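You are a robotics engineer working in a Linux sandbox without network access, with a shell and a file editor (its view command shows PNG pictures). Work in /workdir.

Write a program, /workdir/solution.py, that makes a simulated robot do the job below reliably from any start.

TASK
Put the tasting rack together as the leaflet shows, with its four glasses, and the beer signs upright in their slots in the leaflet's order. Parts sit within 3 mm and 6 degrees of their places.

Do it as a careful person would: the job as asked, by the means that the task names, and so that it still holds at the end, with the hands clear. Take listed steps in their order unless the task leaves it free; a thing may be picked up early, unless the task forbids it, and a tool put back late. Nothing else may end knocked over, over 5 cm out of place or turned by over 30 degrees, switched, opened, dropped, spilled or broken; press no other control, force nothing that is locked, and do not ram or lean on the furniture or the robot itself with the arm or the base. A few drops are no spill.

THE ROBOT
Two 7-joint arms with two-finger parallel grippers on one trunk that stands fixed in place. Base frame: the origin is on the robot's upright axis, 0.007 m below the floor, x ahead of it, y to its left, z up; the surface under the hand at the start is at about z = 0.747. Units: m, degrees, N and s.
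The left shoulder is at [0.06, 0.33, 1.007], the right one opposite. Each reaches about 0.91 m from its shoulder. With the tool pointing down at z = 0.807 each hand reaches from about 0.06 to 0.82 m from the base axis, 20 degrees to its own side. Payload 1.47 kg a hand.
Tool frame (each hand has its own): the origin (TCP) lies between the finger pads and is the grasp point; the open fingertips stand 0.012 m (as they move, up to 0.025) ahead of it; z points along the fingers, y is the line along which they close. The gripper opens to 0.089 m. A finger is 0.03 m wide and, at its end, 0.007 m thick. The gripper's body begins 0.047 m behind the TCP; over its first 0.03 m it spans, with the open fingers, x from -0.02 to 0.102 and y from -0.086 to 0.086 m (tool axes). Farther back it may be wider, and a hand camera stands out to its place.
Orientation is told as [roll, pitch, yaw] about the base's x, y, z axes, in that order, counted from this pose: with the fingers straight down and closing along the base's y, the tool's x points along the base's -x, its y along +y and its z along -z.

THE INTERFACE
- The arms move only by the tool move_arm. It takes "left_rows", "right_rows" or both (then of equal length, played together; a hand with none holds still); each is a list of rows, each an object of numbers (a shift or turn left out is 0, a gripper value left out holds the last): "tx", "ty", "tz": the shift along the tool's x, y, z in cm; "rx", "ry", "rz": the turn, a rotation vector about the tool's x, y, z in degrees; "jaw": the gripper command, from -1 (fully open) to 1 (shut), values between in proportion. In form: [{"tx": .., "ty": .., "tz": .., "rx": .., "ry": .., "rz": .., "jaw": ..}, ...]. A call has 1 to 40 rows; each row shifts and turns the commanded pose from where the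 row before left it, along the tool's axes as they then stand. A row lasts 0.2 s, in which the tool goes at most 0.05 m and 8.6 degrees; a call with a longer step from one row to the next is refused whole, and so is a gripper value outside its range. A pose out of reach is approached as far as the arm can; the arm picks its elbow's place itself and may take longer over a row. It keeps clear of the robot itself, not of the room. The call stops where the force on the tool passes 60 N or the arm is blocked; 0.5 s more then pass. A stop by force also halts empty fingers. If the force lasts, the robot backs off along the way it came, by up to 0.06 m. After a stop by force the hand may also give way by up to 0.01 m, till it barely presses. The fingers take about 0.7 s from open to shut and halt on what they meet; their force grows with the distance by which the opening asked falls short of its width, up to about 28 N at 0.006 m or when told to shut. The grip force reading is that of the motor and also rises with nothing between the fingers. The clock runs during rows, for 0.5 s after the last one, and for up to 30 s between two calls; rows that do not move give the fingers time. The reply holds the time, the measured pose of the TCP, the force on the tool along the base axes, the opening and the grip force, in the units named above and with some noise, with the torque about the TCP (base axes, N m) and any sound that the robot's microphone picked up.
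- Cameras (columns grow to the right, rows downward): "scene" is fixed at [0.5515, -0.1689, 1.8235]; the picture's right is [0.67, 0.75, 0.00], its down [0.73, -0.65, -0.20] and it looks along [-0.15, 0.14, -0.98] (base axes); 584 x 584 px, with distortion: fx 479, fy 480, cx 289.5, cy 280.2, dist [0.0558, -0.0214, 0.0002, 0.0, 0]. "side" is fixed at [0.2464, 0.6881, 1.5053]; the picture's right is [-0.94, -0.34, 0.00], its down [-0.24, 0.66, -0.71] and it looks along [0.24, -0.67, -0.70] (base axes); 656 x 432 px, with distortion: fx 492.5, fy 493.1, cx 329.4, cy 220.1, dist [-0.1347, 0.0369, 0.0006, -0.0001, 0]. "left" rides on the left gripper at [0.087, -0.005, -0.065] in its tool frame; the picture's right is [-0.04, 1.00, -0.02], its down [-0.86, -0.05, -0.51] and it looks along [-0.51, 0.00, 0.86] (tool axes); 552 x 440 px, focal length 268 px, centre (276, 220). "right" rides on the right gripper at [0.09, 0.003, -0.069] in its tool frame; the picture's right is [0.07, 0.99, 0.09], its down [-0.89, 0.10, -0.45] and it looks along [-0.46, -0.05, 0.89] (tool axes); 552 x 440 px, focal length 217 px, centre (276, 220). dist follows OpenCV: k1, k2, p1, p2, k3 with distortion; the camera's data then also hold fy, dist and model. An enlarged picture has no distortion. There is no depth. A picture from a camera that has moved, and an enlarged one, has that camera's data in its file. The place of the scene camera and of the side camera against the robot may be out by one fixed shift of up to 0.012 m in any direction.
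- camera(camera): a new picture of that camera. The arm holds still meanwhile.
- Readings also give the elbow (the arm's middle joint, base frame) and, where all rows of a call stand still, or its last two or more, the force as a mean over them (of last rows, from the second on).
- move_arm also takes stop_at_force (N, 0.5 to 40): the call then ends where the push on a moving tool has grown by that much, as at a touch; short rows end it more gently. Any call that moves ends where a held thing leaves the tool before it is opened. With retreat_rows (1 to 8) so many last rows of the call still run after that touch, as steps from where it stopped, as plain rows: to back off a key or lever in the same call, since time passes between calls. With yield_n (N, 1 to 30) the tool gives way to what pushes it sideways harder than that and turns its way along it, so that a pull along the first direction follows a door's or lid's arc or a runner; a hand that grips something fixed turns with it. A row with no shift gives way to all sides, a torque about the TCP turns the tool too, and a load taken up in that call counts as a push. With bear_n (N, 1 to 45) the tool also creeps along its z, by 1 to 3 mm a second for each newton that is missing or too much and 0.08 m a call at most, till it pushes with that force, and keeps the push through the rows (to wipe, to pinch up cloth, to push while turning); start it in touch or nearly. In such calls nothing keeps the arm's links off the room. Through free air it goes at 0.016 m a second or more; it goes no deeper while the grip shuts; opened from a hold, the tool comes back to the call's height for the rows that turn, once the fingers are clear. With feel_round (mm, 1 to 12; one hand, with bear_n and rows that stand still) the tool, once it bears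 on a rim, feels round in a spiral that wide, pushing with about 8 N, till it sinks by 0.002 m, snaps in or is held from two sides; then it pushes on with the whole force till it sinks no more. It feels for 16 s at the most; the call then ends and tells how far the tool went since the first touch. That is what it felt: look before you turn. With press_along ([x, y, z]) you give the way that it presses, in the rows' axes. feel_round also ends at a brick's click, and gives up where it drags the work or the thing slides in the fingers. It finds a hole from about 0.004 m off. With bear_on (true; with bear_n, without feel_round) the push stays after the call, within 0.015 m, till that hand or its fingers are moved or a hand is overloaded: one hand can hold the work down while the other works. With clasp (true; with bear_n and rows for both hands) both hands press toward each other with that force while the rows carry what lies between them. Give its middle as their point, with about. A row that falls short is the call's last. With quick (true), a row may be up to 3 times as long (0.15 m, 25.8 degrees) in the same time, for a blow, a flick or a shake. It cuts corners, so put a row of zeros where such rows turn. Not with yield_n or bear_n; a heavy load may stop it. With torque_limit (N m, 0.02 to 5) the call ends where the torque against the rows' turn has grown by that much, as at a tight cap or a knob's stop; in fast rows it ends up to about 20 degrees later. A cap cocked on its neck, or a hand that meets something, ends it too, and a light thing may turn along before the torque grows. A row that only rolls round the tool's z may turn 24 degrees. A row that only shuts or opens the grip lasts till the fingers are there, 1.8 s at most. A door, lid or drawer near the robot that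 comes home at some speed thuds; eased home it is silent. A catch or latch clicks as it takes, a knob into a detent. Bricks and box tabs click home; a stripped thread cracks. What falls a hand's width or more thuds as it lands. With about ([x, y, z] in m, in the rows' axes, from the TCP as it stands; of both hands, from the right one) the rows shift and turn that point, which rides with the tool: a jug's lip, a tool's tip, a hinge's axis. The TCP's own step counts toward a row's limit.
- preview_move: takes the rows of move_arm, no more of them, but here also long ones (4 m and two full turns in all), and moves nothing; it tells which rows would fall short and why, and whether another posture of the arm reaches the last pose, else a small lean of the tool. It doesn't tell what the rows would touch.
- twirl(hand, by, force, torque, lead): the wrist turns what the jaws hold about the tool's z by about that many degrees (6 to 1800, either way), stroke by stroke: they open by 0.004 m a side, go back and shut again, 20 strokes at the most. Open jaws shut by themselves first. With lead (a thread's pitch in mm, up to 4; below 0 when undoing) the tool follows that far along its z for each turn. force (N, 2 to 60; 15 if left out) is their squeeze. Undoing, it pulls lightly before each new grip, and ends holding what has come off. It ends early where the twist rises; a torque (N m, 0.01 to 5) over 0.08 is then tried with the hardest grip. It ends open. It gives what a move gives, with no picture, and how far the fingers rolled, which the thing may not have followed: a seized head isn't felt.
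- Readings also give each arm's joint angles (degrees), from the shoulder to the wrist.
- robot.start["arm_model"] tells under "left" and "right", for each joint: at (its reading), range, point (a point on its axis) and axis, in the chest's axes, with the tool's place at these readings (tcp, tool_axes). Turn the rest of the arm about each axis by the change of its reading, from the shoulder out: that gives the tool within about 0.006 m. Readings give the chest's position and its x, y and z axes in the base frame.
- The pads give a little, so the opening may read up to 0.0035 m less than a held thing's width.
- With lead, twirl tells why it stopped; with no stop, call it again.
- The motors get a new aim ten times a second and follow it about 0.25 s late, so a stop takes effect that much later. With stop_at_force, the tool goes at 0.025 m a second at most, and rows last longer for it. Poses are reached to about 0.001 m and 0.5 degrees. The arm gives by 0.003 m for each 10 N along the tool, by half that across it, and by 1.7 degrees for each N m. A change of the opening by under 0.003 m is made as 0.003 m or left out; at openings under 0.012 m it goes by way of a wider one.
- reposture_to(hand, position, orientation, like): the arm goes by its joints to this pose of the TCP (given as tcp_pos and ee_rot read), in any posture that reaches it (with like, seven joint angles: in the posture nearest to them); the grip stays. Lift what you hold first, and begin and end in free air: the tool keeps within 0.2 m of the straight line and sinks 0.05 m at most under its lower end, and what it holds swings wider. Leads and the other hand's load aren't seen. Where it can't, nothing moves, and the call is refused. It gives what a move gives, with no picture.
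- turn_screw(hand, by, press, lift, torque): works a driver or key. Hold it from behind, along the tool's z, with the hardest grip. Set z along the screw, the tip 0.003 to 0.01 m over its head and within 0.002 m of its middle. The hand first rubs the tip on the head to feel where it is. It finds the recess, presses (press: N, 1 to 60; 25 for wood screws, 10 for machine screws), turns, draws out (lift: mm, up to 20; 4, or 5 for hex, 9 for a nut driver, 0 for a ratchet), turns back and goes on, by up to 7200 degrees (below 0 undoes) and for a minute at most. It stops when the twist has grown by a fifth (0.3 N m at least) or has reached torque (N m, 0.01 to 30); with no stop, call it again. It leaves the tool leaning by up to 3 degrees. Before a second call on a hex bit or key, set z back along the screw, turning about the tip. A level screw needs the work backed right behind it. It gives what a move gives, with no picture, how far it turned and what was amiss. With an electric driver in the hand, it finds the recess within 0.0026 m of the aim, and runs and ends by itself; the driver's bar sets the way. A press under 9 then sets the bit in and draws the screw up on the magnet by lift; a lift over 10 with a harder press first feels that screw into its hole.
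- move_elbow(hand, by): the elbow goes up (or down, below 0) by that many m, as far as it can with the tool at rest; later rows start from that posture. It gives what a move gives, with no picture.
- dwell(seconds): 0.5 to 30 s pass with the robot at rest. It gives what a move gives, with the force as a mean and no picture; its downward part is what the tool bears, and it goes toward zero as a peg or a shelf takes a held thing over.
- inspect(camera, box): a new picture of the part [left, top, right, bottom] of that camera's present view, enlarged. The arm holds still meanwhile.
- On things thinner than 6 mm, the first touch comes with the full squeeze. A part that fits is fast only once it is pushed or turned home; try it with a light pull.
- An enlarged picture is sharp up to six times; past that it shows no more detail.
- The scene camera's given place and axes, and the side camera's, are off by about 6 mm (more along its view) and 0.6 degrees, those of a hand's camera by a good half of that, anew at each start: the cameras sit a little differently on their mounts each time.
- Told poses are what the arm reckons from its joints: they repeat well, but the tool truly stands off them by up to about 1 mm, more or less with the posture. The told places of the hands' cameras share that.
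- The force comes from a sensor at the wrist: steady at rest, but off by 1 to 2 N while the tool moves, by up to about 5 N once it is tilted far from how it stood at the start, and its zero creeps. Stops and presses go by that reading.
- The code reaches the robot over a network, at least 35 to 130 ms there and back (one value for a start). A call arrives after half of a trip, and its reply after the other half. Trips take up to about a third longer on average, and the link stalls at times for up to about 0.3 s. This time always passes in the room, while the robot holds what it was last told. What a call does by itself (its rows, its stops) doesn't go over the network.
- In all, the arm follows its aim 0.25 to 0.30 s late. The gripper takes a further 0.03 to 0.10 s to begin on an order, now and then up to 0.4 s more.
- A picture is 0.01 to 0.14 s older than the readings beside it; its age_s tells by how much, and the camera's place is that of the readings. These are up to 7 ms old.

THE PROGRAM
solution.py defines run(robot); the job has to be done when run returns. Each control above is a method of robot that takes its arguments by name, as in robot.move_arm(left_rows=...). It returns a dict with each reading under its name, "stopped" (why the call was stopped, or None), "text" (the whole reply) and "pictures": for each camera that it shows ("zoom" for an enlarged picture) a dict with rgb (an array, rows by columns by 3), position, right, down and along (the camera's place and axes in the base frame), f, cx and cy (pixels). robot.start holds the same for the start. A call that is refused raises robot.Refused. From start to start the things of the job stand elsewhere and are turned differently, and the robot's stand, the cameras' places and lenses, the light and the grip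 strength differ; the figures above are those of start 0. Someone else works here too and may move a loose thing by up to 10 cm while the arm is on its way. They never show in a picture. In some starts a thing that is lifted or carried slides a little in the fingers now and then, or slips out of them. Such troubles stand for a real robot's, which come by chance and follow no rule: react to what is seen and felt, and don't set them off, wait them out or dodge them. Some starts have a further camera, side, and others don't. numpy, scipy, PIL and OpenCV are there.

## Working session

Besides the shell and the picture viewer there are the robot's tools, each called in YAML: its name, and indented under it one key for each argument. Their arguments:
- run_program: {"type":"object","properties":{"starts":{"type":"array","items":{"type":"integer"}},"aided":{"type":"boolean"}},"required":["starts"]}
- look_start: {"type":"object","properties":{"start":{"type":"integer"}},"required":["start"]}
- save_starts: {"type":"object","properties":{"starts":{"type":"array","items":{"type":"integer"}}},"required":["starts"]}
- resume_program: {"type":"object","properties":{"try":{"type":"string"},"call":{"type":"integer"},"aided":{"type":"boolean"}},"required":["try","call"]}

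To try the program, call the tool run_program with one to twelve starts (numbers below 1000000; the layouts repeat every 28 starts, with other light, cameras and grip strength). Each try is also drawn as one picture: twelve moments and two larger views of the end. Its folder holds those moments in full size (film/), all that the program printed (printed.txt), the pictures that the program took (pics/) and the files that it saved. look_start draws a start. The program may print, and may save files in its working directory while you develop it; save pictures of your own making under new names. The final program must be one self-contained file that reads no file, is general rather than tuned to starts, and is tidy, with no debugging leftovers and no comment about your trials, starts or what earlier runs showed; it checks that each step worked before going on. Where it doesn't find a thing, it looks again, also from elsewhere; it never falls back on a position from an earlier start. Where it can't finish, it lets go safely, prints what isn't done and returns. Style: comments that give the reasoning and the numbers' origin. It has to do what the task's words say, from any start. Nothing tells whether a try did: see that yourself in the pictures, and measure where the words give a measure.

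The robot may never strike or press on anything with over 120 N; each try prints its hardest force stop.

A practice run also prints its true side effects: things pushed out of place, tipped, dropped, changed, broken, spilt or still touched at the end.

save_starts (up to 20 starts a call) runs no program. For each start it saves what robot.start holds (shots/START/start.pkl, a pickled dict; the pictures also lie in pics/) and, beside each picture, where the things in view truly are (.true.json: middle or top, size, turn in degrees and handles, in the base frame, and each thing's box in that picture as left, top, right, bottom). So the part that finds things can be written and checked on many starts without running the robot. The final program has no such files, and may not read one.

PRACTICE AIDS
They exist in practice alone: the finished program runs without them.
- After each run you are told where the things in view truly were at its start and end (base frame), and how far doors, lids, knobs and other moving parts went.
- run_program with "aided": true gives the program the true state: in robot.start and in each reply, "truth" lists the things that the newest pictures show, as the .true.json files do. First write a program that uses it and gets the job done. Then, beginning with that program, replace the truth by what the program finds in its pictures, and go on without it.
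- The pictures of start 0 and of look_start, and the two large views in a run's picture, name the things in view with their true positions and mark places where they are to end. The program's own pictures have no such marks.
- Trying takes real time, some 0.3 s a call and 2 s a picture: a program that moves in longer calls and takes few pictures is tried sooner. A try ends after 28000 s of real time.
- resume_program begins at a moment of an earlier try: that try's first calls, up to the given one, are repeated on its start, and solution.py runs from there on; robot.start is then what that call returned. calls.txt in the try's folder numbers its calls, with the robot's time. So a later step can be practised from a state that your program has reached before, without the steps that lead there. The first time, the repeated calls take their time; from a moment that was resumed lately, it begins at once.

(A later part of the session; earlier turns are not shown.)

```bash
cd /workdir && cat src/c_fit.py src/d_body.py
```

```text
# ---------------------------------------------------------------------------
# Pictures, and fitting shapes to their edges
# ---------------------------------------------------------------------------

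class Pose:
    """A frame that a fit may change."""

    def __init__(self, T=None):
        self.T = np.eye(4) if T is None else T


class Error(Pose):
    """A small correction of a told pose; a fit expects it to be nil."""


class Size:
    """Metres for each mm of the nominal shapes."""

    def __init__(self, unit_length=MM):
        self.mm = unit_length


class Body(Pose):
    SEEN = np.ones(6)           # the shifts and turns that show in a picture

    def __init__(self, name, shape, size, T=None):
        super().__init__(T)
        self.name, self.shape, self.size = name, shape, size

    def placed(self, boxes, T):
        return [(T @ frame(centre * self.size.mm), half * self.size.mm) for centre, half in boxes]

    def solids(self):
        return self.placed(self.shape.solids, self.T)

    def bulk(self, T=None):
        return self.placed(self.shape.solids + self.shape.keep_out, self.T if T is None else T)

    def corners(self, T=None):
        signs = np.array(list(itertools.product((-1, 1), repeat=3)))
        return np.concatenate([apply(box, signs * half) for box, half in self.bulk(T)])

    def at(self, x=0.0, y=0.0, z=0.0, degrees=0.0):
        """A frame on the body, given in nominal mm."""
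        return self.T @ flat(np.array([x, y, z]) * self.size.mm, degrees * DEG)


class View:
    """A picture. `mount` corrects its camera's told place, `wobble` this picture's alone."""

    def __init__(self, picture, mount, wobble=None, screens=()):
        self.rgb = np.ascontiguousarray(picture["rgb"])
        self.smooth = cv2.GaussianBlur(self.rgb.astype(np.float32), (0, 0), 0.7)
        self.told = frame(picture["position"], Rotation.from_matrix(
            np.array([picture[k] for k in ("right", "down", "along")]).T).as_matrix())
        self.focal = np.array([picture["f"], picture.get("fy", picture["f"])], float)
        # The told centre counts from the picture's corner, arrays from the first pixel's middle.
        self.centre = np.array([picture["cx"], picture["cy"]], float) - 0.5
        self.distortion = picture.get("dist")
        self.extent = np.array(self.rgb.shape[1::-1])
        self.mount, self.wobble = mount, wobble or Error()
        self.screens = list(screens)                    # boxes round the robot's own parts
        self._derived = {}

    @property
    def T(self):
        return self.told @ self.mount.T @ self.wobble.T

    def project(self, points):
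        """Pixels of base-frame points; far outside for those that the lens cannot see."""
        local = apply(inverse(self.T), points)
        unseen = local[..., 2] < 0.01
        ray = local[..., :2] / np.maximum(local[..., 2:], 0.01)
        if self.distortion is not None:
            k1, k2, p1, p2, k3 = self.distortion
            x, y, r2 = ray[..., 0], ray[..., 1], dot(ray, ray)
            unseen = unseen | (r2 > 1.2)                # the polynomial folds back out there
            ray = ray * (1 + r2 * (k1 + r2 * (k2 + r2 * k3)))[..., None] + np.stack(
                [2 * p1 * x * y + p2 * (r2 + 2 * x * x), p1 * (r2 + 2 * y * y) + 2 * p2 * x * y], -1)
        return np.where(unseen[..., None], -1e4, ray * self.focal + self.centre)

    def shows(self, pixels, margin=0.0):
        return ((pixels >= margin) & (pixels <= self.extent - 1 - margin)).all(-1)

    def colours(self, pixels):
        grid = pixels.reshape(len(pixels), -1, 2).astype(np.float32)
        found = cv2.remap(self.smooth, grid, None, cv2.INTER_LINEAR, borderMode=cv2.BORDER_REPLICATE)
        return found.reshape(*pixels.shape[:-1], 3)

    def clear(self):
        """The pixels that the robot does not cover."""
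        if "clear" not in self._derived:
            grid = np.stack(np.meshgrid(*(np.arange(2, n, 4) for n in self.extent)), -1)
            far = apply(self.T, 2 * np.dstack([(grid - self.centre) / self.focal, np.ones(grid.shape[:2])]))
            covered = hidden(far.reshape(-1, 3), self.T[:3, 3], self.screens).reshape(grid.shape[:2])
            covered = cv2.dilate(covered.astype(np.uint8), np.ones((3, 3)))
            self._derived["clear"] = cv2.resize(covered, self.rgb.shape[1::-1]) == 0
        return self._derived["clear"]

    def edge_field(self):
        """For 12 directions of the normal: toward 1 on such an edge, below 0 on one across it."""
        if "edges" not in self._derived:
            soft = cv2.GaussianBlur(self.smooth, (0, 0), 0.8)
            soft -= cv2.GaussianBlur(soft, (0, 0), 6)   # shadows and stains have no sharp edges
            dx, dy = (cv2.Sobel(soft, -1, *order) for order in ((1, 0), (0, 1)))
            slope = np.array([norm(dx * np.cos(a) + dy * np.sin(a)) for a in np.arange(12) * np.pi / 12], np.float32)
            slope = slope ** 2 / (slope ** 2 + (3 * np.median(slope[:, ::3, ::3])) ** 2 + 1e-6)
            self._derived["edges"] = (slope - np.roll(slope, 6, 0)).astype(np.float16)
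        return self._derived["edges"]

    def sharp_field(self):
        """For 12 directions of the normal: toward 1 on a sharp edge that runs so, else toward 0."""
        def slopes(blur):
            dx, dy = (cv2.Sobel(cv2.GaussianBlur(self.smooth, (0, 0), blur), -1, *order) for order in ((1, 0), (0, 1)))
            return np.array([norm(dx * np.cos(a) + dy * np.sin(a)) for a in np.arange(12) * np.pi / 12], np.float32)

        if "sharp" not in self._derived:
            fine = slopes(0.9)
            sharp = np.maximum(fine - slopes(4), 0)     # shadows and stains are as steep when blurred
            sharp = sharp ** 2 / (sharp ** 2 + (3 * np.median(fine[:, ::3, ::3])) ** 2 + 1e-6)
            self._derived["sharp"] = (sharp * (fine / (fine.max(0) + 1e-6)) ** 8).astype(np.float16)
        return self._derived["sharp"]


def hidden(points, eye, boxes):
    """Which points have one of the boxes (frame, half size) between them and the eye."""
    result = np.zeros(len(points), bool)
    for T, half in boxes:
        back = inverse(T)
        start = apply(back, points)
        way = apply(back, eye) - start + 1e-12
        inner = half - 0.45 * MM                        # so that a box does not hide its own edges
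        low, high = (-inner - start) / way, (inner - start) / way
        enter = np.minimum(low, high).max(1)
        leave = np.maximum(low, high).min(1)
        result |= (enter < leave) & (leave > 0) & (enter < 1)
    return result


def outline(view, body, others=(), piece=12):
    """A body's edges as this picture should show them, in pieces about `piece` pixels long.

    Returns each piece's middle (body frame), its sample pixels, its normal in the picture,
    how many pixels off the true edge may lie, and the number of pieces on its edge.
    """
    mm, eye = body.size.mm, view.T[:3, 3]
    local_eye = apply(inverse(body.T), eye) / mm
    length = 2 ** (np.clip(round(2 * np.log2(piece * norm(local_eye) / view.focal[0])), 0, 8) / 2)
    taps, normals, widths, bevel, edge = body.shape.pieces(length, local_eye)
    sight, per_mm = unit(local_eye - taps[:, 2]), view.focal[0] / norm(local_eye - taps[:, 2])
    facing = dot(normals, sight[:, None])
    # A face seen almost edge-on has its two edges too near each other to be told apart.
    across = facing * widths * per_mm[:, None]
    keep = (across > 3).any(1) & ~((across > 0.7) & (across <= 3)).any(1)
    # A rounded edge shows where the line of sight grazes it, or else as a soft crease.
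    diagonal, crease = normals.sum(1), (facing > 0).all(1)
    graze = unit(np.cross(taps[:, -1] - taps[:, 0], sight))
    graze = np.where(crease[:, None], unit(diagonal), graze * np.sign(dot(graze, diagonal))[:, None])
    taps = (taps + (bevel[:, None] * (graze - diagonal))[:, None]) * mm
    doubt = np.hypot(0.3, (0.1 + 0.25 * bevel * crease) * per_mm)   # from blur, and from the shape's error
    pixels = view.project(apply(body.T, taps))
    along = pixels[:, -1] - pixels[:, 0]
    keep &= view.shows(pixels, 3).all(1) & (norm(along) > 1.5)
    boxes = view.screens + [box for thing in {body, *others} for box in thing.solids()]
    keep[keep] = ~hidden(apply(body.T, taps[keep, 2]), eye, boxes)
    return (taps[keep, 2], pixels[keep], unit(along[keep, ::-1] * [1, -1]), doubt[keep],
            np.bincount(edge[keep])[edge[keep]])


class Edges:
    """How strongly a picture shows an edge at each offset across each piece of an outline."""

    def __init__(self, view, body, others, reach):
        self.view, self.body, self.reach = view, body, reach
        self.points, pixels, self.normals, self.doubt, fellows = outline(view, body, others)
        self.count = len(self.points)
        self.pixels = pixels[:, 2]
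        # Each piece has noise of its own (0.5 pixels), but the doubt is shared by a whole edge,
        # so that a long edge tells little more than a short one.
        self.weight = 1 / (0.5 ** 2 + np.minimum(fellows, 10) * self.doubt ** 2)
        if not self.count:
            return
        steps = np.arange(-reach - 2, reach + 3)
        grid = pixels[:, :, None] + steps[:, None] * self.normals[:, None, None]
        profile = view.colours(grid).mean(1)
        slope = norm(profile[:, 2:] - profile[:, :-2])
        # Most offsets show no edge, so their slope measures the picture's grain.
        grain = max(np.percentile(slope, 35), 0.5)
        slope *= view.shows(grid[:, 2, 1:-1], 1)
        before, here, after = slope[:, :-2], slope[:, 1:-1], slope[:, 2:]
        peak = (here >= before) & (here > after)
        bend = np.minimum(before - 2 * here + after, -1e-6)
        self.offsets = steps[2:-2] + np.where(peak, (before - after) / (2 * bend), 0)
        excess = np.maximum(here / grain - 1.8, 0) * peak
        self.strength = excess / (excess + 2.5)

    def slopes(self, unknown):
        """Pixels that each piece moves across itself for a unit change of an unknown."""
        to_camera = inverse(self.view.T) @ self.body.T
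        seen = apply(to_camera, self.points)
        scaled = self.normals * self.view.focal / seen[:, 2:]
        gradient = np.c_[scaled, -dot(scaled, seen[:, :2]) / seen[:, 2]]
        in_body = gradient @ to_camera[:3, :3]
        if unknown is self.body:
            return np.c_[in_body, np.cross(self.points, in_body)]
        if unknown is self.view.mount or unknown is self.view.wobble:
            return -np.c_[gradient, np.cross(seen, gradient)]
        if unknown is self.body.size:
            return dot(in_body, self.points)[:, None]
        return np.zeros((self.count, 1 if isinstance(unknown, Size) else 6))

    def matched(self):
        """For each piece, whether the picture has an edge right on it."""
        if not self.count:
            return np.zeros(0, bool)
        return (self.strength * (np.abs(self.offsets) < 0.9 + self.doubt[:, None])).max(1) > 0.2


def support(views, body, others=()):
    """The share of a body's visible edges that the pictures confirm, and their number."""
    found = [Edges(view, body, others, 12) for view in views]
    count = sum(edges.count for edges in found)
    if not count:
        return 0.0, 0
    weight = np.sqrt(np.concatenate([edges.weight for edges in found]))
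    return np.concatenate([edges.matched() for edges in found]) @ weight / weight.sum(), count


def best_guess(strength, slopes, weight, origin, reach, rng):
    """Search the whole prior for the step that puts the most pieces on edges.

    Steps are in standard deviations. A crowd of guesses is scored on blurred edges, and the
    best breed a tighter crowd on sharper ones, so that a near, wrong edge does not trap the fit.
    """
    rows = np.arange(len(strength))
    offsets = np.arange(-reach, reach + 1)
    metric = np.linalg.eigh(slopes.T @ slopes / len(slopes))
    pixels_per_unit = np.sqrt(np.maximum(metric[0], 1e-9))
    crowd = rng.normal(size=(1500, len(origin))) * 1.2 - origin
    crowd[0] = 0
    blur = max(pixels_per_unit.max() / 4, 1.5)
    while True:
        kernel = np.exp(-0.5 * ((offsets[:, None] - offsets) / blur) ** 2)
        # A high power mean acts as a maximum: two edges side by side count no more than one.
        table = np.pad((strength ** 4 @ kernel ** 4) ** 0.25, ((0, 0), (1, 1)))
        index = np.clip(np.rint(crowd @ slopes.T).astype(int) + reach + 1, 0, 2 * reach + 2)
        score = table[rows, index] @ weight / weight.sum() - 0.004 * dot(crowd + origin, crowd + origin)
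        best = crowd[np.argsort(-score)[:40]]
        if blur <= 1.0:
            return best[0]
        scatter = np.minimum(0.6 * blur / pixels_per_unit, 0.5)
        young = np.repeat(best, 15, 0)
        crowd = np.r_[best, young + (rng.normal(size=young.shape) * scatter) @ metric[1].T]
        blur = max(blur * 0.75, 1.0)


def fit(views, bodies, priors, others=(), search=True, rounds=3):
    """Change the unknowns in `priors` (Pose or Size: its spread) till the bodies fit the pictures."""
    rng = np.random.default_rng(0)
    priors = {unknown: np.atleast_1d(sigma) for unknown, sigma in priors.items()}
    sigma = np.concatenate(list(priors.values()))
    free = sigma > 0
    total = np.concatenate([six_of(unknown.T) if isinstance(unknown, Error) else 0 * s
                            for unknown, s in priors.items()])[free] / sigma[free]
    others = [*others, *bodies]

    def measure(reach):
        found = [Edges(view, body, others, reach) for view in views for body in bodies]
        found = [edges for edges in found if edges.count]
        if not found:
            return None
        slopes = np.concatenate([np.hstack([edges.slopes(u) for u in priors]) for edges in found])
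        return [(slopes * sigma)[:, free]] + [np.concatenate([getattr(edges, name) for edges in found])
                                              for name in ("strength", "offsets", "weight")]

    for round_number in range(rounds):
        measured = measure(10)
        if measured is None:
            return
        step = np.zeros(len(total))
        if search and round_number == 0:
            reach = int(np.clip(2.5 * np.percentile(norm(measured[0]), 90), 10, 110))
            slopes, strength, _, weight = measured = measure(reach)
            some = slice(None, None, len(slopes) // 400 + 1)
            step = best_guess(strength[some], slopes[some], np.sqrt(weight[some]), total, reach, rng)
        slopes, strength, offsets, weight = measured
        rows = np.arange(len(strength))
        for window in (3.0, 2.2, 1.6, 1.2, 0.9, 0.9) if round_number < rounds - 1 else (1.2, 0.9, 0.7, 0.7):
            closeness = strength * np.exp(-0.5 * ((offsets - (slopes @ step)[:, None]) / window) ** 2)
            nearest = closeness.argmax(1)
            weighted = slopes.T * closeness[rows, nearest] * weight
            step = np.linalg.solve(weighted @ slopes + np.eye(len(total)),
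                                   weighted @ offsets[rows, nearest] - total)
        total += step
        change = np.zeros(len(sigma))
        change[free] = step * sigma[free]
        for unknown, part in zip(priors, np.split(change, np.cumsum([len(s) for s in priors.values()]))):
            if isinstance(unknown, Size):
                unknown.mm *= 1 + part[0]
            else:
                unknown.T = unknown.T @ nudge(part)


# ---------------------------------------------------------------------------
# The robot's own shape and reach
# ---------------------------------------------------------------------------

OPEN = 0.0888
FINGERS_DOWN = frame(rotation=np.diag([-1.0, 1.0, -1.0]))


def fingertip(width):
    """How far the tips stand ahead of the TCP: they swing on 55 mm links, from 12 to 25 mm."""
    return np.sqrt(0.055 ** 2 - (width / 2 - 0.009) ** 2) - 0.0299


def span(T, x, y, z):
    """The box (frame, half size) over these three ranges of a frame."""
    limits = np.array([x, y, z], float)
    return T @ frame(limits.mean(1)), np.abs(limits[:, 1] - limits[:, 0]) / 2


def finger_boxes(tool, width):
    """A finger in steps from its rounded tip: from and to (mm behind the tip), half its width, its thickness."""
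    steps = np.array([(0, 3, 12, 7), (3, 16, 16, 7), (16, 38, 16, 12.5), (38, 49, 16, 24), (49, 100, 16, 42)]) * MM
    tip = fingertip(width)
    return [span(tool, (-half, half), (side * width / 2, side * (width / 2 + thick)), (tip - far, tip - near))
            for side in (-1, 1) for near, far, half, thick in steps]


def palm_boxes(tool):
    """The gripper's body, which narrows toward the fingers."""
    return [span(tool, (-0.027, 0.027), (-0.05, 0.05), (-0.075, -0.044)),
            span(tool, (-0.04, 0.04), (-0.055, 0.055), (-0.16, -0.075))]


def hand_boxes(tool, width):
    """The gripper with the camera, its bracket and the wrist."""
    return finger_boxes(tool, width) + palm_boxes(tool) + [
        span(tool, (0.07, 0.115), (-0.024, 0.024), (-0.105, -0.05)),
        span(tool, (0.04, 0.09), (-0.012, 0.012), (-0.16, -0.09)),
        span(tool, (-0.045, 0.045), (-0.045, 0.045), (-0.3, -0.16))]


def skin(boxes):
    """Points on the faces of the boxes, closer together on small ones."""
    points = []
    for T, half in boxes:
        gap = max(half.max() / 3, 0.004)
        axes = [np.linspace(-1, 1, int(np.ceil(2 * h / gap)) + 1) for h in half]
        grid = np.stack(np.meshgrid(*axes), -1).reshape(-1, 3)
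        points.append(apply(T, grid[np.abs(grid).max(1) == 1] * half))
    return np.concatenate(points)


def box_distance(points, box):
    """Distance from a box, below 0 inside it."""
    beyond = np.abs(apply(inverse(box[0]), points)) - box[1]
    return norm(np.maximum(beyond, 0)) + np.minimum(beyond.max(-1), 0)


class Posture:
    """How an arm stands for a tool pose, with its elbow up unless the elbow is given.

    Link lengths are those of robot.start["arm_model"]. The arm's bulk is a chain of balls.
    """

    UPPER, FORE, WRIST_ASIDE, WRIST_BEHIND = 0.2977, 0.3512, 0.076, 0.247
    STRETCHED = 0.647
    HAND = (((0, 0, -0.11), 0.06), ((0, 0.04, -0.025), 0.05), ((0, -0.04, -0.025), 0.05), ((0.09, 0, -0.08), 0.04))

    def __init__(self, shoulder, tool, elbow=None):
        axis = tool[:3, 2]
        top = tool[:3, 3] - self.WRIST_BEHIND * axis
        back = shoulder - top
        for _ in range(3):                              # the wrist's offset follows the forearm
            aside = unit(back - dot(back, axis) * axis)
            wrist = top + self.WRIST_ASIDE * aside
            self.reach = norm(wrist - shoulder)
            way = unit(wrist - shoulder)
            ahead = (self.UPPER ** 2 - self.FORE ** 2 + self.reach ** 2) / (2 * self.reach)
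            ahead = np.clip(ahead, -self.UPPER, self.UPPER)
            raised = shoulder + ahead * way + np.sqrt(self.UPPER ** 2 - ahead ** 2) * unit(Z - way[2] * way)
            self.elbow = raised if elbow is None else elbow
            # The forearm's axis passes 13 degrees below the line from the wrist to the elbow.
            line = unit(self.elbow - wrist)
            back = line + np.tan(13 * DEG) * unit(dot(way, line) * line - way)
        self.bend = np.arccos(np.clip(-dot(unit(back), axis), -1, 1))
        # The last joint is at one stop or the other (0, 360 degrees) with the camera on the forearm's side.
        self.spin = np.arctan2(dot(aside, tool[:3, 1]), dot(aside, tool[:3, 0])) % (2 * np.pi)
        self.from_stop = abs(wrap(self.spin))
        self.folded_over = dot(aside, way) > 0.3
        out = unit(np.cross(self.elbow - shoulder, way)) * np.sign(shoulder[1])
        fore = wrist - self.elbow
        self.links = [(shoulder - 0.04 * out, 0.09), ((shoulder + self.elbow) / 2, 0.07), (self.elbow, 0.07),
                      (self.elbow - 0.06 * out, 0.06), (self.elbow + 0.06 * out, 0.06),
                      (self.elbow + 0.3 * fore + 0.06 * out, 0.06), (self.elbow + 0.35 * fore, 0.07),
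                      (self.elbow + 0.68 * fore + 0.07 * out, 0.06), (wrist + 0.07 * out, 0.06),
                      (wrist, 0.06), (top, 0.055), (top + 0.07 * axis, 0.045)]
        hand = [(apply(tool, centre), radius) for centre, radius in self.HAND]
        self.centres, self.radii = (np.array(column) for column in zip(*self.links, *hand))

    def boxes(self):
        return [(frame(centre), np.full(3, radius)) for centre, radius in self.links]

    def gap(self, other):
        """The least distance between two arms."""
        return (norm(self.centres[:, None] - other.centres) - self.radii[:, None] - other.radii).min()

    def possible(self):
        """Short of full stretch and full fold, a straight wrist and the last joint's stop."""
        return (0.22 < self.reach < self.STRETCHED - 0.009 and self.bend > 15 * DEG and self.from_stop > 25 * DEG
                and not self.folded_over)
```

```bash
cd /workdir && cat src/e_find.py src/f_arm.py
```

```text
# ---------------------------------------------------------------------------
# Finding things whose place is not known yet
# ---------------------------------------------------------------------------

TABLE_ABOUT = 0.742                                    # as told, to within about 1 cm
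CELL = 0.004
# The table is mapped over all that the arms can reach, and a little more.
GROUND = np.stack(np.meshgrid(np.arange(0.05, 1.2, CELL), np.arange(-0.9, 0.95, CELL), indexing="ij"), -1)


def at_height(places, z):
    return np.concatenate([places, np.full((*places.shape[:-1], 1), z)], -1)


def from_above(view, z):
    """A picture laid onto the level z: log colours relative to the table's, and where it is valid."""
    points = at_height(GROUND, z)
    pixels = view.project(points)
    seen = view.shows(pixels)
    coarse = hidden(points[::2, ::2].reshape(-1, 3), view.T[:3, 3], view.screens)
    coarse = cv2.dilate(coarse.reshape(points[::2, ::2].shape[:2]).astype(np.uint8), np.ones((3, 3)))
    seen &= cv2.resize(coarse, seen.shape[::-1], interpolation=cv2.INTER_NEAREST) == 0
    return np.log(view.colours(pixels) + 5) - table_colour(view), seen


def table_colour(view):
    """The table's log colour: most of the space in front of the robot is bare table."""
    places = np.stack(np.meshgrid(np.linspace(0.28, 0.72, 30), np.linspace(-0.45, 0.55, 60)), -1).reshape(-1, 2)
    points = at_height(places, TABLE_ABOUT)
    pixels = view.project(points)
    pixels = pixels[view.shows(pixels) & ~hidden(points, view.T[:3, 3], view.screens)]
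    if len(pixels) < 20:
        return np.median(np.log(view.smooth + 5), (0, 1))
    colours = np.log(view.colours(pixels) + 5)
    warmth = colours[:, 0] - colours[:, 2]
    return np.median(colours[warmth <= np.percentile(warmth, 15) + 0.3], 0)   # without wood and paper


def wood_map(views, z, table):
    """1 where the pictures show wood at the level z, -1 where they don't, 0 where none sees it."""
    total, count = 0.0, 0
    for view in views:
        colour, seen = from_above(view, z)
        # Wood is redder than the table, or much brighter where a lamp glares on it.
        red = colour[..., 0] - colour[..., 1]
        glare = colour.mean(-1)
        total += np.clip(np.maximum((red - 0.25) / 0.08, (glare - 0.6) / 0.2), -1, 1) * seen
        count += seen
    on_table = box_distance(at_height(GROUND, z), table) < -0.01     # the floor is reddish too
    return np.where(on_table, total / np.maximum(count, 1), -1).astype(np.float32)


def stamp(body):
    """A flat thing from above: above 0 on it, below 0 round it and in its holes."""
    reach = np.arange(-72, 73) * CELL / body.size.mm
    grid = np.stack(np.meshgrid(reach, reach, indexing="ij"), -1)
    inside = np.any([(np.abs(grid - centre[:2]) < half[:2]).all(-1) for centre, half in body.shape.solids], 0)
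    around = cv2.dilate(inside.astype(np.uint8), np.ones((9, 9))) > 0
    for centre, radius, *_ in body.shape.rings:
        inside &= norm(grid - centre[:2]) > radius
    around &= ~inside
    return (inside / inside.sum() - around / around.sum()).astype(np.float32) / 2


def distinct(guesses, count, apart, turned=np.inf):
    """The best few of the (score, frame) guesses that are not the same guess."""
    kept = []
    for score, T in sorted(guesses, key=lambda guess: -guess[0]):
        steps = [six_of(inverse(other) @ T) for _, other in kept]
        if all(norm(step[:3]) > apart or norm(step[3:]) > turned for step in steps):
            kept.append((score, T))
            if len(kept) == count:
                break
    return kept


def peaks(score, count):
    """The indices of a map's highest local maxima."""
    found = map(tuple, np.argwhere((score == cv2.dilate(score, np.ones((9, 9)))) & (score > 0)))
    return sorted(found, key=lambda peak: -score[peak])[:count]


def stamp_guesses(wood, body, z, period):
    """The level frames at which a flat thing's stamp fits the wood best."""
    pattern, guesses = stamp(body), []
    for degrees in range(0, period, 3):
        turned = cv2.warpAffine(pattern, cv2.getRotationMatrix2D((72, 72), degrees, 1), pattern.shape)
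        score = cv2.filter2D(wood, -1, turned, borderType=cv2.BORDER_CONSTANT)
        best = np.unravel_index(score.argmax(), score.shape)
        guesses.append((score[best], flat([*GROUND[best], z], degrees * DEG)))
    return distinct(guesses, 5, 0.04, 15 * DEG)


def shaded(views, bodies):
    """The pictures, with what these bodies cover counted as unseen."""
    copies = [copy.copy(view) for view in views]
    for view in copies:
        view.screens = view.screens + [(T, half + 0.004) for body in bodies for T, half in body.solids()]
    return copies


def leaflet_guess(views, table_z):
    """The frame and the size at which the sheet covers bright paper and ends with it."""
    half, high = SHEET[0] / 2, SHEET[1]
    across, up = np.linspace(-half + 12, half - 12, 12), np.linspace(14, high - 50, 6)
    paper = [(x, y) for x in across for y in (14, 160, 243)] + [(x, y) for x in across[[0, -1]] for y in up]
    other = [(x, y) for x in across for y in (-14, high + 14)] + [(x, y) for x in (-half - 14, half + 14) for y in up]
    other += [(x, 67) for x in (-70, -45, -20, 5, 75, 105, 135, 165)] + [(-170, 201)]   # the dark drawings
    spots = np.array(paper + other, float)
    expected = np.r_[np.full(len(paper), 0.5 / len(paper)), np.full(len(other), -0.5 / len(other))]
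    # Paper is far brighter than the table even in blue, unlike wood and the walls.
    maps = [np.clip(((np.log(view.smooth + 5) - table_colour(view))[..., 2] - 0.3) / 0.15, -1, 1) for view in views]

    def rate(crowd):
        x, y, yaw, mm = crowd.T[..., None]
        right, back = spots[:, 0] * mm, spots[:, 1] * mm * np.cos(SHEET_LEAN)
        points = np.stack([x + right * np.cos(yaw) - back * np.sin(yaw), y + right * np.sin(yaw) + back * np.cos(yaw),
                           table_z + 0.005 + back * np.tan(SHEET_LEAN)], -1)
        score = 0.0
        for view, bright in zip(views, maps):
            pixels = np.rint(view.project(points)).astype(int)
            shown = view.shows(pixels)
            column, row = (pixels * shown[..., None]).transpose(2, 0, 1)
            score += (bright[row, column] * (shown & view.clear()[row, column])) @ expected
        return score

    # It faces the robot (yaw -90 degrees), give or take 50.
    rng = np.random.default_rng(0)
    crowd = rng.uniform([0.4, -0.6, -140 * DEG, 0.8 * MM], [1.0, 0.6, -40 * DEG, 1.15 * MM], (15000, 4))
    scatter = np.array([0.03, 0.03, 6 * DEG, 0.06 * MM])
    for _ in range(12):
        best = crowd[np.argsort(-rate(crowd))[:50]]
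        crowd = np.r_[best, np.repeat(best, 20, 0) + rng.normal(size=(1000, 4)) * scatter]
        scatter *= 0.8
    x, y, yaw, mm = np.median(best, 0)
    return flat([x, y, table_z + 0.005], yaw) @ turn(X * SHEET_LEAN), mm


def table_box(views, z):
    """A tall box over the table's top. The room's walls may begin right at its edges."""
    votes = 0
    for view in views:
        colour, seen = from_above(view, z)
        plain = (np.abs(colour[..., 0] - colour[..., 2]) < 0.2) & (colour.mean(-1) > -0.6)
        votes += seen * np.where(plain, 2, -1)          # a shadow in one picture does not end the table
    # The rectangle is taken that holds the most table and the least else; what no picture shows counts a little against.
    worth, results = np.sign(votes).ravel() - 0.03, []
    for yaw in np.arange(-25, 25, 0.5) * DEG:
        cells = np.rint(GROUND.reshape(-1, 2) @ turn(Z * yaw)[:2, :2] / CELL).astype(int).T
        limits = np.array([(0.35, 0.65), (-0.3, 0.3)]) / CELL
        for axis in (0, 1, 0, 1):
            within = (cells[1 - axis] > limits[1 - axis, 0]) & (cells[1 - axis] < limits[1 - axis, 1])
            total = np.cumsum(np.bincount(cells[axis] - cells[axis].min(), worth * within))
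            last = (total - np.minimum.accumulate(total)).argmax()
            first = total[:last + 1].argmin()
            limits[axis] = np.array([first, last]) + cells[axis].min() + 0.5
        results.append((total[last] - total[first], span(flat(Z * z, yaw), *limits * CELL, (-2, 2))))
    return best_of(results)[1]


def scan(view, body, shifts):
    """How well the picture's edges match the body after each of these small shifts.

    Returns the summed match and the share of the outline that is in sight.
    """
    bare = copy.copy(view)
    bare.screens, bare.extent, bare.centre = [], view.extent + 400, view.centre + 200
    points, _, normals, *_ = outline(bare, body, piece=7)
    if len(points) < 8:
        return np.zeros(len(shifts)), np.zeros(len(shifts))
    some = slice(None, None, len(points) // 64 + 1)
    heading = np.rint(np.arctan2(normals[some, 1], normals[some, 0]) / np.pi * 12).astype(int) % 12
    pixels = np.rint(view.project(apply(body.T, points[some]) + shifts[:, None])).astype(int)
    shown = view.shows(pixels)
    column, row = (pixels * shown[..., None]).transpose(2, 0, 1)
    shown &= view.clear()[row, column]
    return (view.edge_field()[heading, row, column] * shown).mean(1), shown.mean(1)


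def scan_guesses(views, body, middle, radius, free, count):
    """The best frames for a round body that stands on the level of `middle`, within `radius` of it.

    The outline changes with the place, so the ground is scanned in tiles of 6 cm. The pictures
    may disagree by a step of 2.5 mm. `free` tells at which places the body could be.
    """
    step, side = 0.0025, 24
    tiles = int(np.ceil(2 * radius / (step * side)))
    line = (np.arange(tiles * side) - (tiles * side - 1) / 2) * step
    places = at_height(np.stack(np.meshgrid(line, line, indexing="ij"), -1), 0.0) + middle
    allowed = free(places)
    match, sight = np.zeros((2, len(views), *allowed.shape), np.float32)
    for i, j in itertools.product(range(0, tiles * side, side), repeat=2):
        tile = np.s_[i:i + side, j:j + side]
        if allowed[tile].any():
            body.T = frame(places[tile].mean((0, 1)))
            shifts = places[tile].reshape(-1, 3) - body.T[:3, 3]
            for k, view in enumerate(views):
                match[k][tile], sight[k][tile] = np.reshape(scan(view, body, shifts), (2, side, side))
    match = sum(cv2.dilate(layer, np.ones((3, 3))) + 0.2 * layer for layer in match) / 1.2
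    score = match / (sight.sum(0) + 0.7) * allowed
    return distinct([(score[peak], frame(places[peak])) for peak in peaks(score, 3 * count)], count, 0.03)


def strange_edges(view, bodies):
    """A picture's sharp edges, without those that the robot and the known things account for."""
    known, eye = (~view.clear()).astype(np.uint8), view.T[:3, 3]
    solids = [box for body in bodies for box in body.solids()]
    for body in bodies:
        taps = apply(body.T, body.shape.pieces(8, apply(inverse(body.T), eye) / body.size.mm)[0] * body.size.mm)
        pixels = np.rint(view.project(taps)).astype(np.int32)
        ahead = (np.abs(pixels) < 5000).all((1, 2))
        cv2.polylines(known, pixels[ahead & ~hidden(taps[:, 2], eye, solids)], False, 1, 6)
        if body.name in ("sign", "glass", "leaflet") and ahead.any():   # these show a pattern inside their outline
            cv2.fillConvexPoly(known, cv2.convexHull(pixels[ahead].reshape(-1, 2)), 1)
    return view.sharp_field().astype(np.float32) ** 2 * (known == 0)


def busy_map(views, fields, z, radius):
    """How much the pictures agree that something lies at the level z. Edges must cross: glare runs one way only."""
    total, count, points = 0.0, 0.5, at_height(GROUND, z)
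    for view, field in zip(views, fields):
        pixels = view.project(points)
        seen = cv2.remap(view.clear().astype(np.uint8), pixels.astype(np.float32), None, cv2.INTER_NEAREST)
        per_cell = (view.focal[0] * CELL / norm(points - view.T[:3, 3])).astype(np.float32)
        layers = np.array([cv2.GaussianBlur(cv2.remap(cv2.blur(layer, (5, 5)), pixels.astype(np.float32), None,
                                                      cv2.INTER_LINEAR) * per_cell, (0, 0), 0.7 * radius / CELL)
                           for layer in field])
        total += sum((layers * np.roll(layers, k, 0)).sum(0) for k in (4, 5, 6)) ** 0.25 * seen
        count += seen
    return (total / count).astype(np.float32)


def tumbled_guess(views, fields, body, spot):
    """The frame in which a body's outline fits the edges best, as it lies anyhow on the level of `spot`, near that.

    A crowd of guesses is bred on ever sharper edges. Half of them begin on one of the faces that `rests` turns down.
    """
    rng, count, rests = np.random.default_rng(0), 9000, Rotation.from_rotvec(np.array(body.RESTS) * DEG)
    corners = body.corners(np.eye(4))
    middle, radius = corners.mean(0), np.ptp(corners, axis=0).max() / 2
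    taps, normals = Shape.pieces(body.shape, round(np.sqrt(5 * radius / MM)), None)[:2]
    ends = taps[:, [0, -1]] * body.size.mm - middle

    def rate(turns, feet, blur):
        matrices = turns.as_matrix()
        points = (ends.reshape(-1, 3) @ matrices.transpose(0, 2, 1)).reshape(len(feet), *ends.shape)
        centres = feet - Z * points[..., 2].min((1, 2))[:, None]
        score = 0.0
        for view, field in zip(views, fields):
            size = 2 * int(blur * view.focal[0] / norm(view.T[:3, 3] - spot) / 2 + 0.5) + 1
            wide = np.array([cv2.blur(cv2.dilate(layer, np.ones((size + 2, size + 2))), (size, size)) for layer in field])
            sight = ((view.T[:3, 3] - centres)[:, None] @ matrices)[:, 0]
            first, last = np.moveaxis(view.project(points + centres[:, None, None]), 2, 0)
            # Only the silhouette counts: the edges between a face that is seen and one that is not.
            weight = norm(last - first) * ((sight @ normals[:, 0].T > 0) != (sight @ normals[:, 1].T > 0))
            heading = np.rint(np.arctan2(*((last - first) * (1, -1)).transpose(2, 0, 1)) / np.pi * 12).astype(int) % 12
            pixels = np.rint((first + last) / 2).astype(int)
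            shown = view.shows(pixels)
            column, row = (pixels * shown[..., None]).transpose(2, 0, 1)
            score += dot(wide[heading, row, column] * shown, weight) / (weight.sum(1) + 1e-6)
        return score / len(views), centres

    settled = Rotation.from_rotvec(rng.uniform(0, 2 * np.pi, (count // 2, 1)) * Z) * rests[np.arange(count // 2) % len(rests)]
    kept = Rotation.from_rotvec(rng.normal(size=(count // 6, 3)) * 8 * DEG) * Rotation.from_matrix(body.T[:3, :3])
    turns = Rotation.concatenate([settled, kept, Rotation.random(count // 3, 0)])
    feet = spot + rng.normal(size=(count, 3)) * (1, 1, 0) * 0.3 * radius
    for blur in np.geomspace(0.004 + radius / 30, 0.0012, 8):
        score, centres = rate(turns, feet, blur)
        best = np.argsort(-score)[:80]
        guess = score[best[0]], frame(centres[best[0]], turns[best[0]].as_matrix()) @ frame(-middle)
        parents = np.repeat(best, 20)
        steps = rng.normal(size=(len(parents), 6)) * blur * np.linspace(0, 1, 20)[np.arange(len(parents)) % 20, None]
        arms = np.sqrt(dot(ends, ends)[..., None] - ends ** 2).max((0, 1))
        turns, feet = turns[parents] * Rotation.from_rotvec(steps[:, 3:] / arms), feet[parents] + steps[:, :3] * (1, 1, 0.3)
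    return guess


def drawn_signs(view, leaflet):
    """The four signs' colours in the leaflet's drawing, from the handle on; None if it is not made out."""
    across, up = np.arange(*PANEL[0], 0.5), np.arange(*PANEL[1], 0.5)
    sheet = at_height(np.stack(np.meshgrid(across, up), -1), 0.0) * leaflet.size.mm
    panel = view.colours(view.project(apply(leaflet.T, sheet)))
    # The drawn wood has little blue. Opening by 4 mm takes away the frame lines and the lettering.
    wood = (panel[..., 2] < 0.55 * np.percentile(panel[..., 2], 80)).astype(np.uint8)
    blobs = cv2.connectedComponentsWithStats(cv2.morphologyEx(wood, cv2.MORPH_OPEN, np.ones((7, 7))))[2]
    corner, extent = blobs[:, :2], blobs[:, 2:4]
    whole = (corner > 0) & (corner + extent < wood.shape[::-1]) & (np.abs(extent / 2 / DRAWING - 1) < 0.15)
    if whole.all(1).sum() != 1:
        return None
    left, bottom, width, height, _ = blobs[whole.all(1)][0]
    # The signs' middles, in shares of the drawing from its lower left corner; the handle is at the right.
    spots = np.rint(np.linspace((0.624, 0.285), (0.170, 0.485), 4) * (width, height) + (left, bottom)).astype(int)
    return np.array([np.median(panel[y - 6:y + 7, x - 9:x + 10], (0, 1)) for x, y in spots])


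def top_colour(view, sign, bodies):
    """The colour of a sign's uppermost face, which the lamps light evenly; None if it is out of sight."""
    up = sign.T[2, :3]
    spots = np.array([(x, 0, z) for x in np.linspace(-0.8, 0.8, 9) for z in np.linspace(-0.8, 0.8, 5)])
    spots[:, np.abs(up).argmax()] = np.sign(up[np.abs(up).argmax()])
    box, half = sign.solids()[0]
    points = apply(box, spots * half)
    pixels = view.project(points)
    boxes = view.screens + [solid for body in bodies for solid in body.solids()]
    shown = view.shows(pixels) & ~hidden(points, view.T[:3, 3], boxes)
    return np.median(view.colours(pixels[shown]), 0) if shown.mean() > 0.5 else None


def lettering_height(view, sign, bodies):
    """How far above a sign's middle its lettering lies, weighed by how well the picture shows that.

    The lettering is centred on the part that shows in a slot.
    """
    box, half = sign.solids()[0]
    heights, eye = np.linspace(-0.85, 0.85, 60), apply(inverse(box), view.T[:3, 3])
    spots = apply(box, np.array([[(x, np.sign(eye[1]), z) for x in np.linspace(-0.8, 0.8, 60)] for z in heights]) * half)
    face = view.colours(view.project(spots)).sum(-1)
    # Along a row of letters the brightness changes quickly, under a shadow slowly.
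    busy = (face - cv2.blur(face, (15, 1))).std(1)
    lettered = heights[busy >= busy.min() + 0.45 * np.ptp(busy)]
    free = in_sight(view, spots.reshape(-1, 3), [solid for body in bodies for solid in body.solids()])
    return np.clip((lettered.min() + lettered.max()) / 2, -0.2, 0.2) * free ** 4 * abs(eye[1]) / norm(eye) ** 3


def tints(colours):
    """Red against green, green against blue and lightness, each relative to the set's."""
    red, green, blue = np.log(colours + 12).T
    features = np.c_[red - green, 0.7 * (green - blue), 0.25 * (red + green)]
    features -= features.mean(0)
    return features / np.linalg.norm(features)


# ---------------------------------------------------------------------------
# The arms
# ---------------------------------------------------------------------------

ROW_SHIFT, ROW_TURN = 0.045, 8.0 * DEG                 # a little under a row's limits
ROW_KEYS = ("tx", "ty", "tz", "rx", "ry", "rz")


class Mishap(Exception):
    """A step did not work out; the job looks again and tries anew."""


def tool_pose(position, yaw, swing=(0, 0, 0)):
    """Fingers down, turned about the vertical, then tilted by a rotation vector."""
    return frame(position) @ turn(swing) @ turn(Z * yaw) @ FINGERS_DOWN


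def straight(start, goal, step):
    """Poses from after `start` up to `goal`, at most `step` apart."""
    change = six_of(inverse(start) @ goal)
    count = int(max(norm(change[:3]) / step, norm(change[3:]) / ROW_TURN)) + 1
    return [start @ nudge(change * k / count) for k in range(1, count + 1)]


class Arm:
    def __init__(self, robot, side):
        start = robot.start
        self.robot, self.side, self.model = robot, side, start["arm_model"][side]
        self.chest = frame(start["chest position"], np.transpose(start["chest axes"]))
        self.shoulder = apply(self.chest, self.model["point"][0])
        self.outward = np.sign(self.shoulder[1])
        self.read(start)
        # Rows count from the commanded pose, which no reply tells, so it is kept here.
        self.command = self.tool
        self.other = None
        self.load, self.in_hand = None, None            # the held body and its frame in the tool's

    def read(self, reply):
        def value(name):
            return np.array(reply[f"{self.side}_{name}"])

        rotation = Rotation.from_euler("xyz", value("ee_rot"), degrees=True).as_matrix()
        self.tool = frame(value("tcp_pos"), rotation) @ FINGERS_DOWN
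        self.width, self.force, self.joints = float(value("width")), value("ft_force"), value("joint angles")
        self.posture = Posture(self.shoulder, self.tool, value("elbow"))

    def boxes(self):
        return hand_boxes(self.tool, self.width) + self.posture.boxes()

    def bearing(self, position):
        return np.arctan2(*(position - self.shoulder)[1::-1])

    def coordinates(self, tool):
        """Position, turn against the arm's bearing (counted from the last joint's stop) and tilt."""
        spin = Posture(self.shoulder, tool).spin
        if abs(wrap(spin)) < 20 * DEG:                  # only the joint's reading tells which stop is near
            spin = np.pi + self.outward * self.joints[6] * DEG
        pivot = np.cross(-Z, tool[:3, 2])
        swing = unit(pivot) * np.arctan2(norm(pivot), -tool[2, 2])
        against = yaw_of(turn(-swing) @ tool @ FINGERS_DOWN) - self.bearing(tool[:3, 3])
        return np.r_[tool[:3, 3], spin + wrap(against - spin), swing]

    def sweep(self, start, goal, bow=0.0):
        """Poses on the way to `goal`, bowed forward by `bow`. They turn so as not to pass the last joint's stop."""
        first, last = self.coordinates(start), self.coordinates(goal)

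        def pose(share):
            c = first + share * (last - first)
            c[0] += 4 * share * (1 - share) * bow
            return tool_pose(c[:3], c[3] + self.bearing(c[:3]), c[4:])

        shares = np.linspace(0, 1, 9)
        steps = np.array([six_of(inverse(pose(a)) @ pose(b)) for a, b in zip(shares, shares[1:])])
        rows = np.r_[0, np.cumsum(np.maximum(norm(steps[:, :3]) / ROW_SHIFT, norm(steps[:, 3:]) / ROW_TURN) + 1e-9)]
        # Two shorter rows at each end ease the motion in and out.
        count = int(rows[-1] / 0.95) + 3
        pace = np.minimum(np.minimum(np.arange(1, count + 1), np.arange(count, 0, -1)), 3)
        return [pose(share) for share in np.interp(np.cumsum(pace) / pace.sum(), rows / rows[-1], shares)]

    def follow(self, poses, width=None, **options):
        """Move through the poses, one a row. Returns why the arm stopped short, or None."""
        for first in range(0, len(poses), 40):
            rows = []
            for pose in poses[first:first + 40]:
                step = six_of(inverse(self.command) @ pose) * np.repeat([100, 1 / DEG], 3)
                rows.append(dict(zip(ROW_KEYS, step.tolist())))
                if width is not None:
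                    rows[-1]["jaw"] = float(np.clip(1 - 2 * width / OPEN, -1, 1))
                self.command = pose
            before = self.tool
            try:
                reply = self.robot.move_arm(**{f"{self.side}_rows": rows}, **options)
            except self.robot.Refused as refusal:
                self.command = self.tool
                return str(refusal)
            self.update(reply)
            miss = six_of(inverse(self.command) @ self.tool)
            if reply["stopped"] or norm(miss[:3]) > 0.008:
                self.command = self.tool                # the robot now aims at where it is
                return reply["stopped"] or "it ended elsewhere"
            # The kept pose drifts with the way gone, while a reading is always good to about 0.5 mm.
            trust = min(0.3 + norm(self.tool[:3, 3] - before[:3, 3]) / 0.3, 1)
            self.command = self.command @ nudge(miss * np.repeat([trust, 0.3], 3))
        return None

    def update(self, reply):
        for arm in (self, self.other):
            arm.read(reply)
            if arm.load:
                arm.load.T = arm.tool @ arm.in_hand
                if arm.width < 0.0012:                  # the thinnest part, less what the pads give
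                    arm.load = None

    def chain(self, joints):
        """The tool's pose at these joint angles, and each joint's axis (a point and a direction)."""
        T, axes = self.chest, []
        for point, axis, angle in zip(self.model["point"], self.model["axis"], (joints - self.model["at"]) * DEG):
            axes.append((apply(T, point), T[:3, :3] @ axis))
            T = T @ frame(point) @ turn(np.multiply(axis, angle)) @ frame(np.negative(point))
        return T @ frame(self.model["tcp"], np.transpose(self.model["tool_axes"])), np.array(axes)

    def solve(self, joints, tool, rounds, fixed=()):
        """Joint angles that come nearer to a tool pose by the least change, with the `fixed` ones left alone."""
        for _ in range(rounds):
            T, axes = self.chain(joints)
            slopes = np.c_[np.cross(axes[:, 1], T[:3, 3] - axes[:, 0]), axes[:, 1]].T
            slopes[:, fixed] = 0
            miss = np.r_[tool[:3, 3] - T[:3, 3], six_of(tool @ inverse(T))[3:]]
            step = np.linalg.solve(slopes.T @ slopes + 0.05 ** 2 * np.eye(7), slopes.T @ miss) / DEG
            joints = joints + step / max(np.abs(step).max() / 20, 1)
        return joints

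    def foresee(self, poses):
        """The postures along a path. Rows change the joints as little as they can, and so let the elbow drift."""
        joints = self.joints
        for pose in poses:
            joints = self.solve(joints, pose, 2)
            yield Posture(self.shoulder, pose, self.chain(joints)[1][3, 0])

    def untwisting(self, tolerated):
        """Joint angles, 30 degrees apart, that bring the elbow up while the tool stays about where it is.

        The elbow is up with the third joint at zero. Far off that, it swings out or the first joint meets its stop.
        """
        if abs(self.joints[2]) < tolerated:
            return []
        goal = np.array([self.bearing(self.tool[:3, 3]) / DEG, 0, 0, 90, 0, 90, self.joints[6]])
        goal = self.solve(goal, self.tool, 40, [2])
        if abs(goal[4] - self.joints[4]) > 60:          # the wrist would flip over
            return []
        count = int(np.abs(goal - self.joints).max() / 30) + 1
        postures = [self.solve(joints, self.tool, 2, [0]) for joints in np.linspace(self.joints, goal, count + 1)[1:]]
        return [np.r_[joints[:6], np.clip(joints[6], -158, 158)] for joints in postures]   # short of its stops

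    def reposture(self, joints):
        tool = self.chain(joints)[0]
        angles = Rotation.from_matrix((tool @ FINGERS_DOWN)[:3, :3]).as_euler("xyz", degrees=True)
        self.update(self.robot.reposture_to(hand=self.side, position=tool[:3, 3].tolist(),
                                            orientation=angles.tolist(), like=joints.tolist()))
        self.command = self.tool
```

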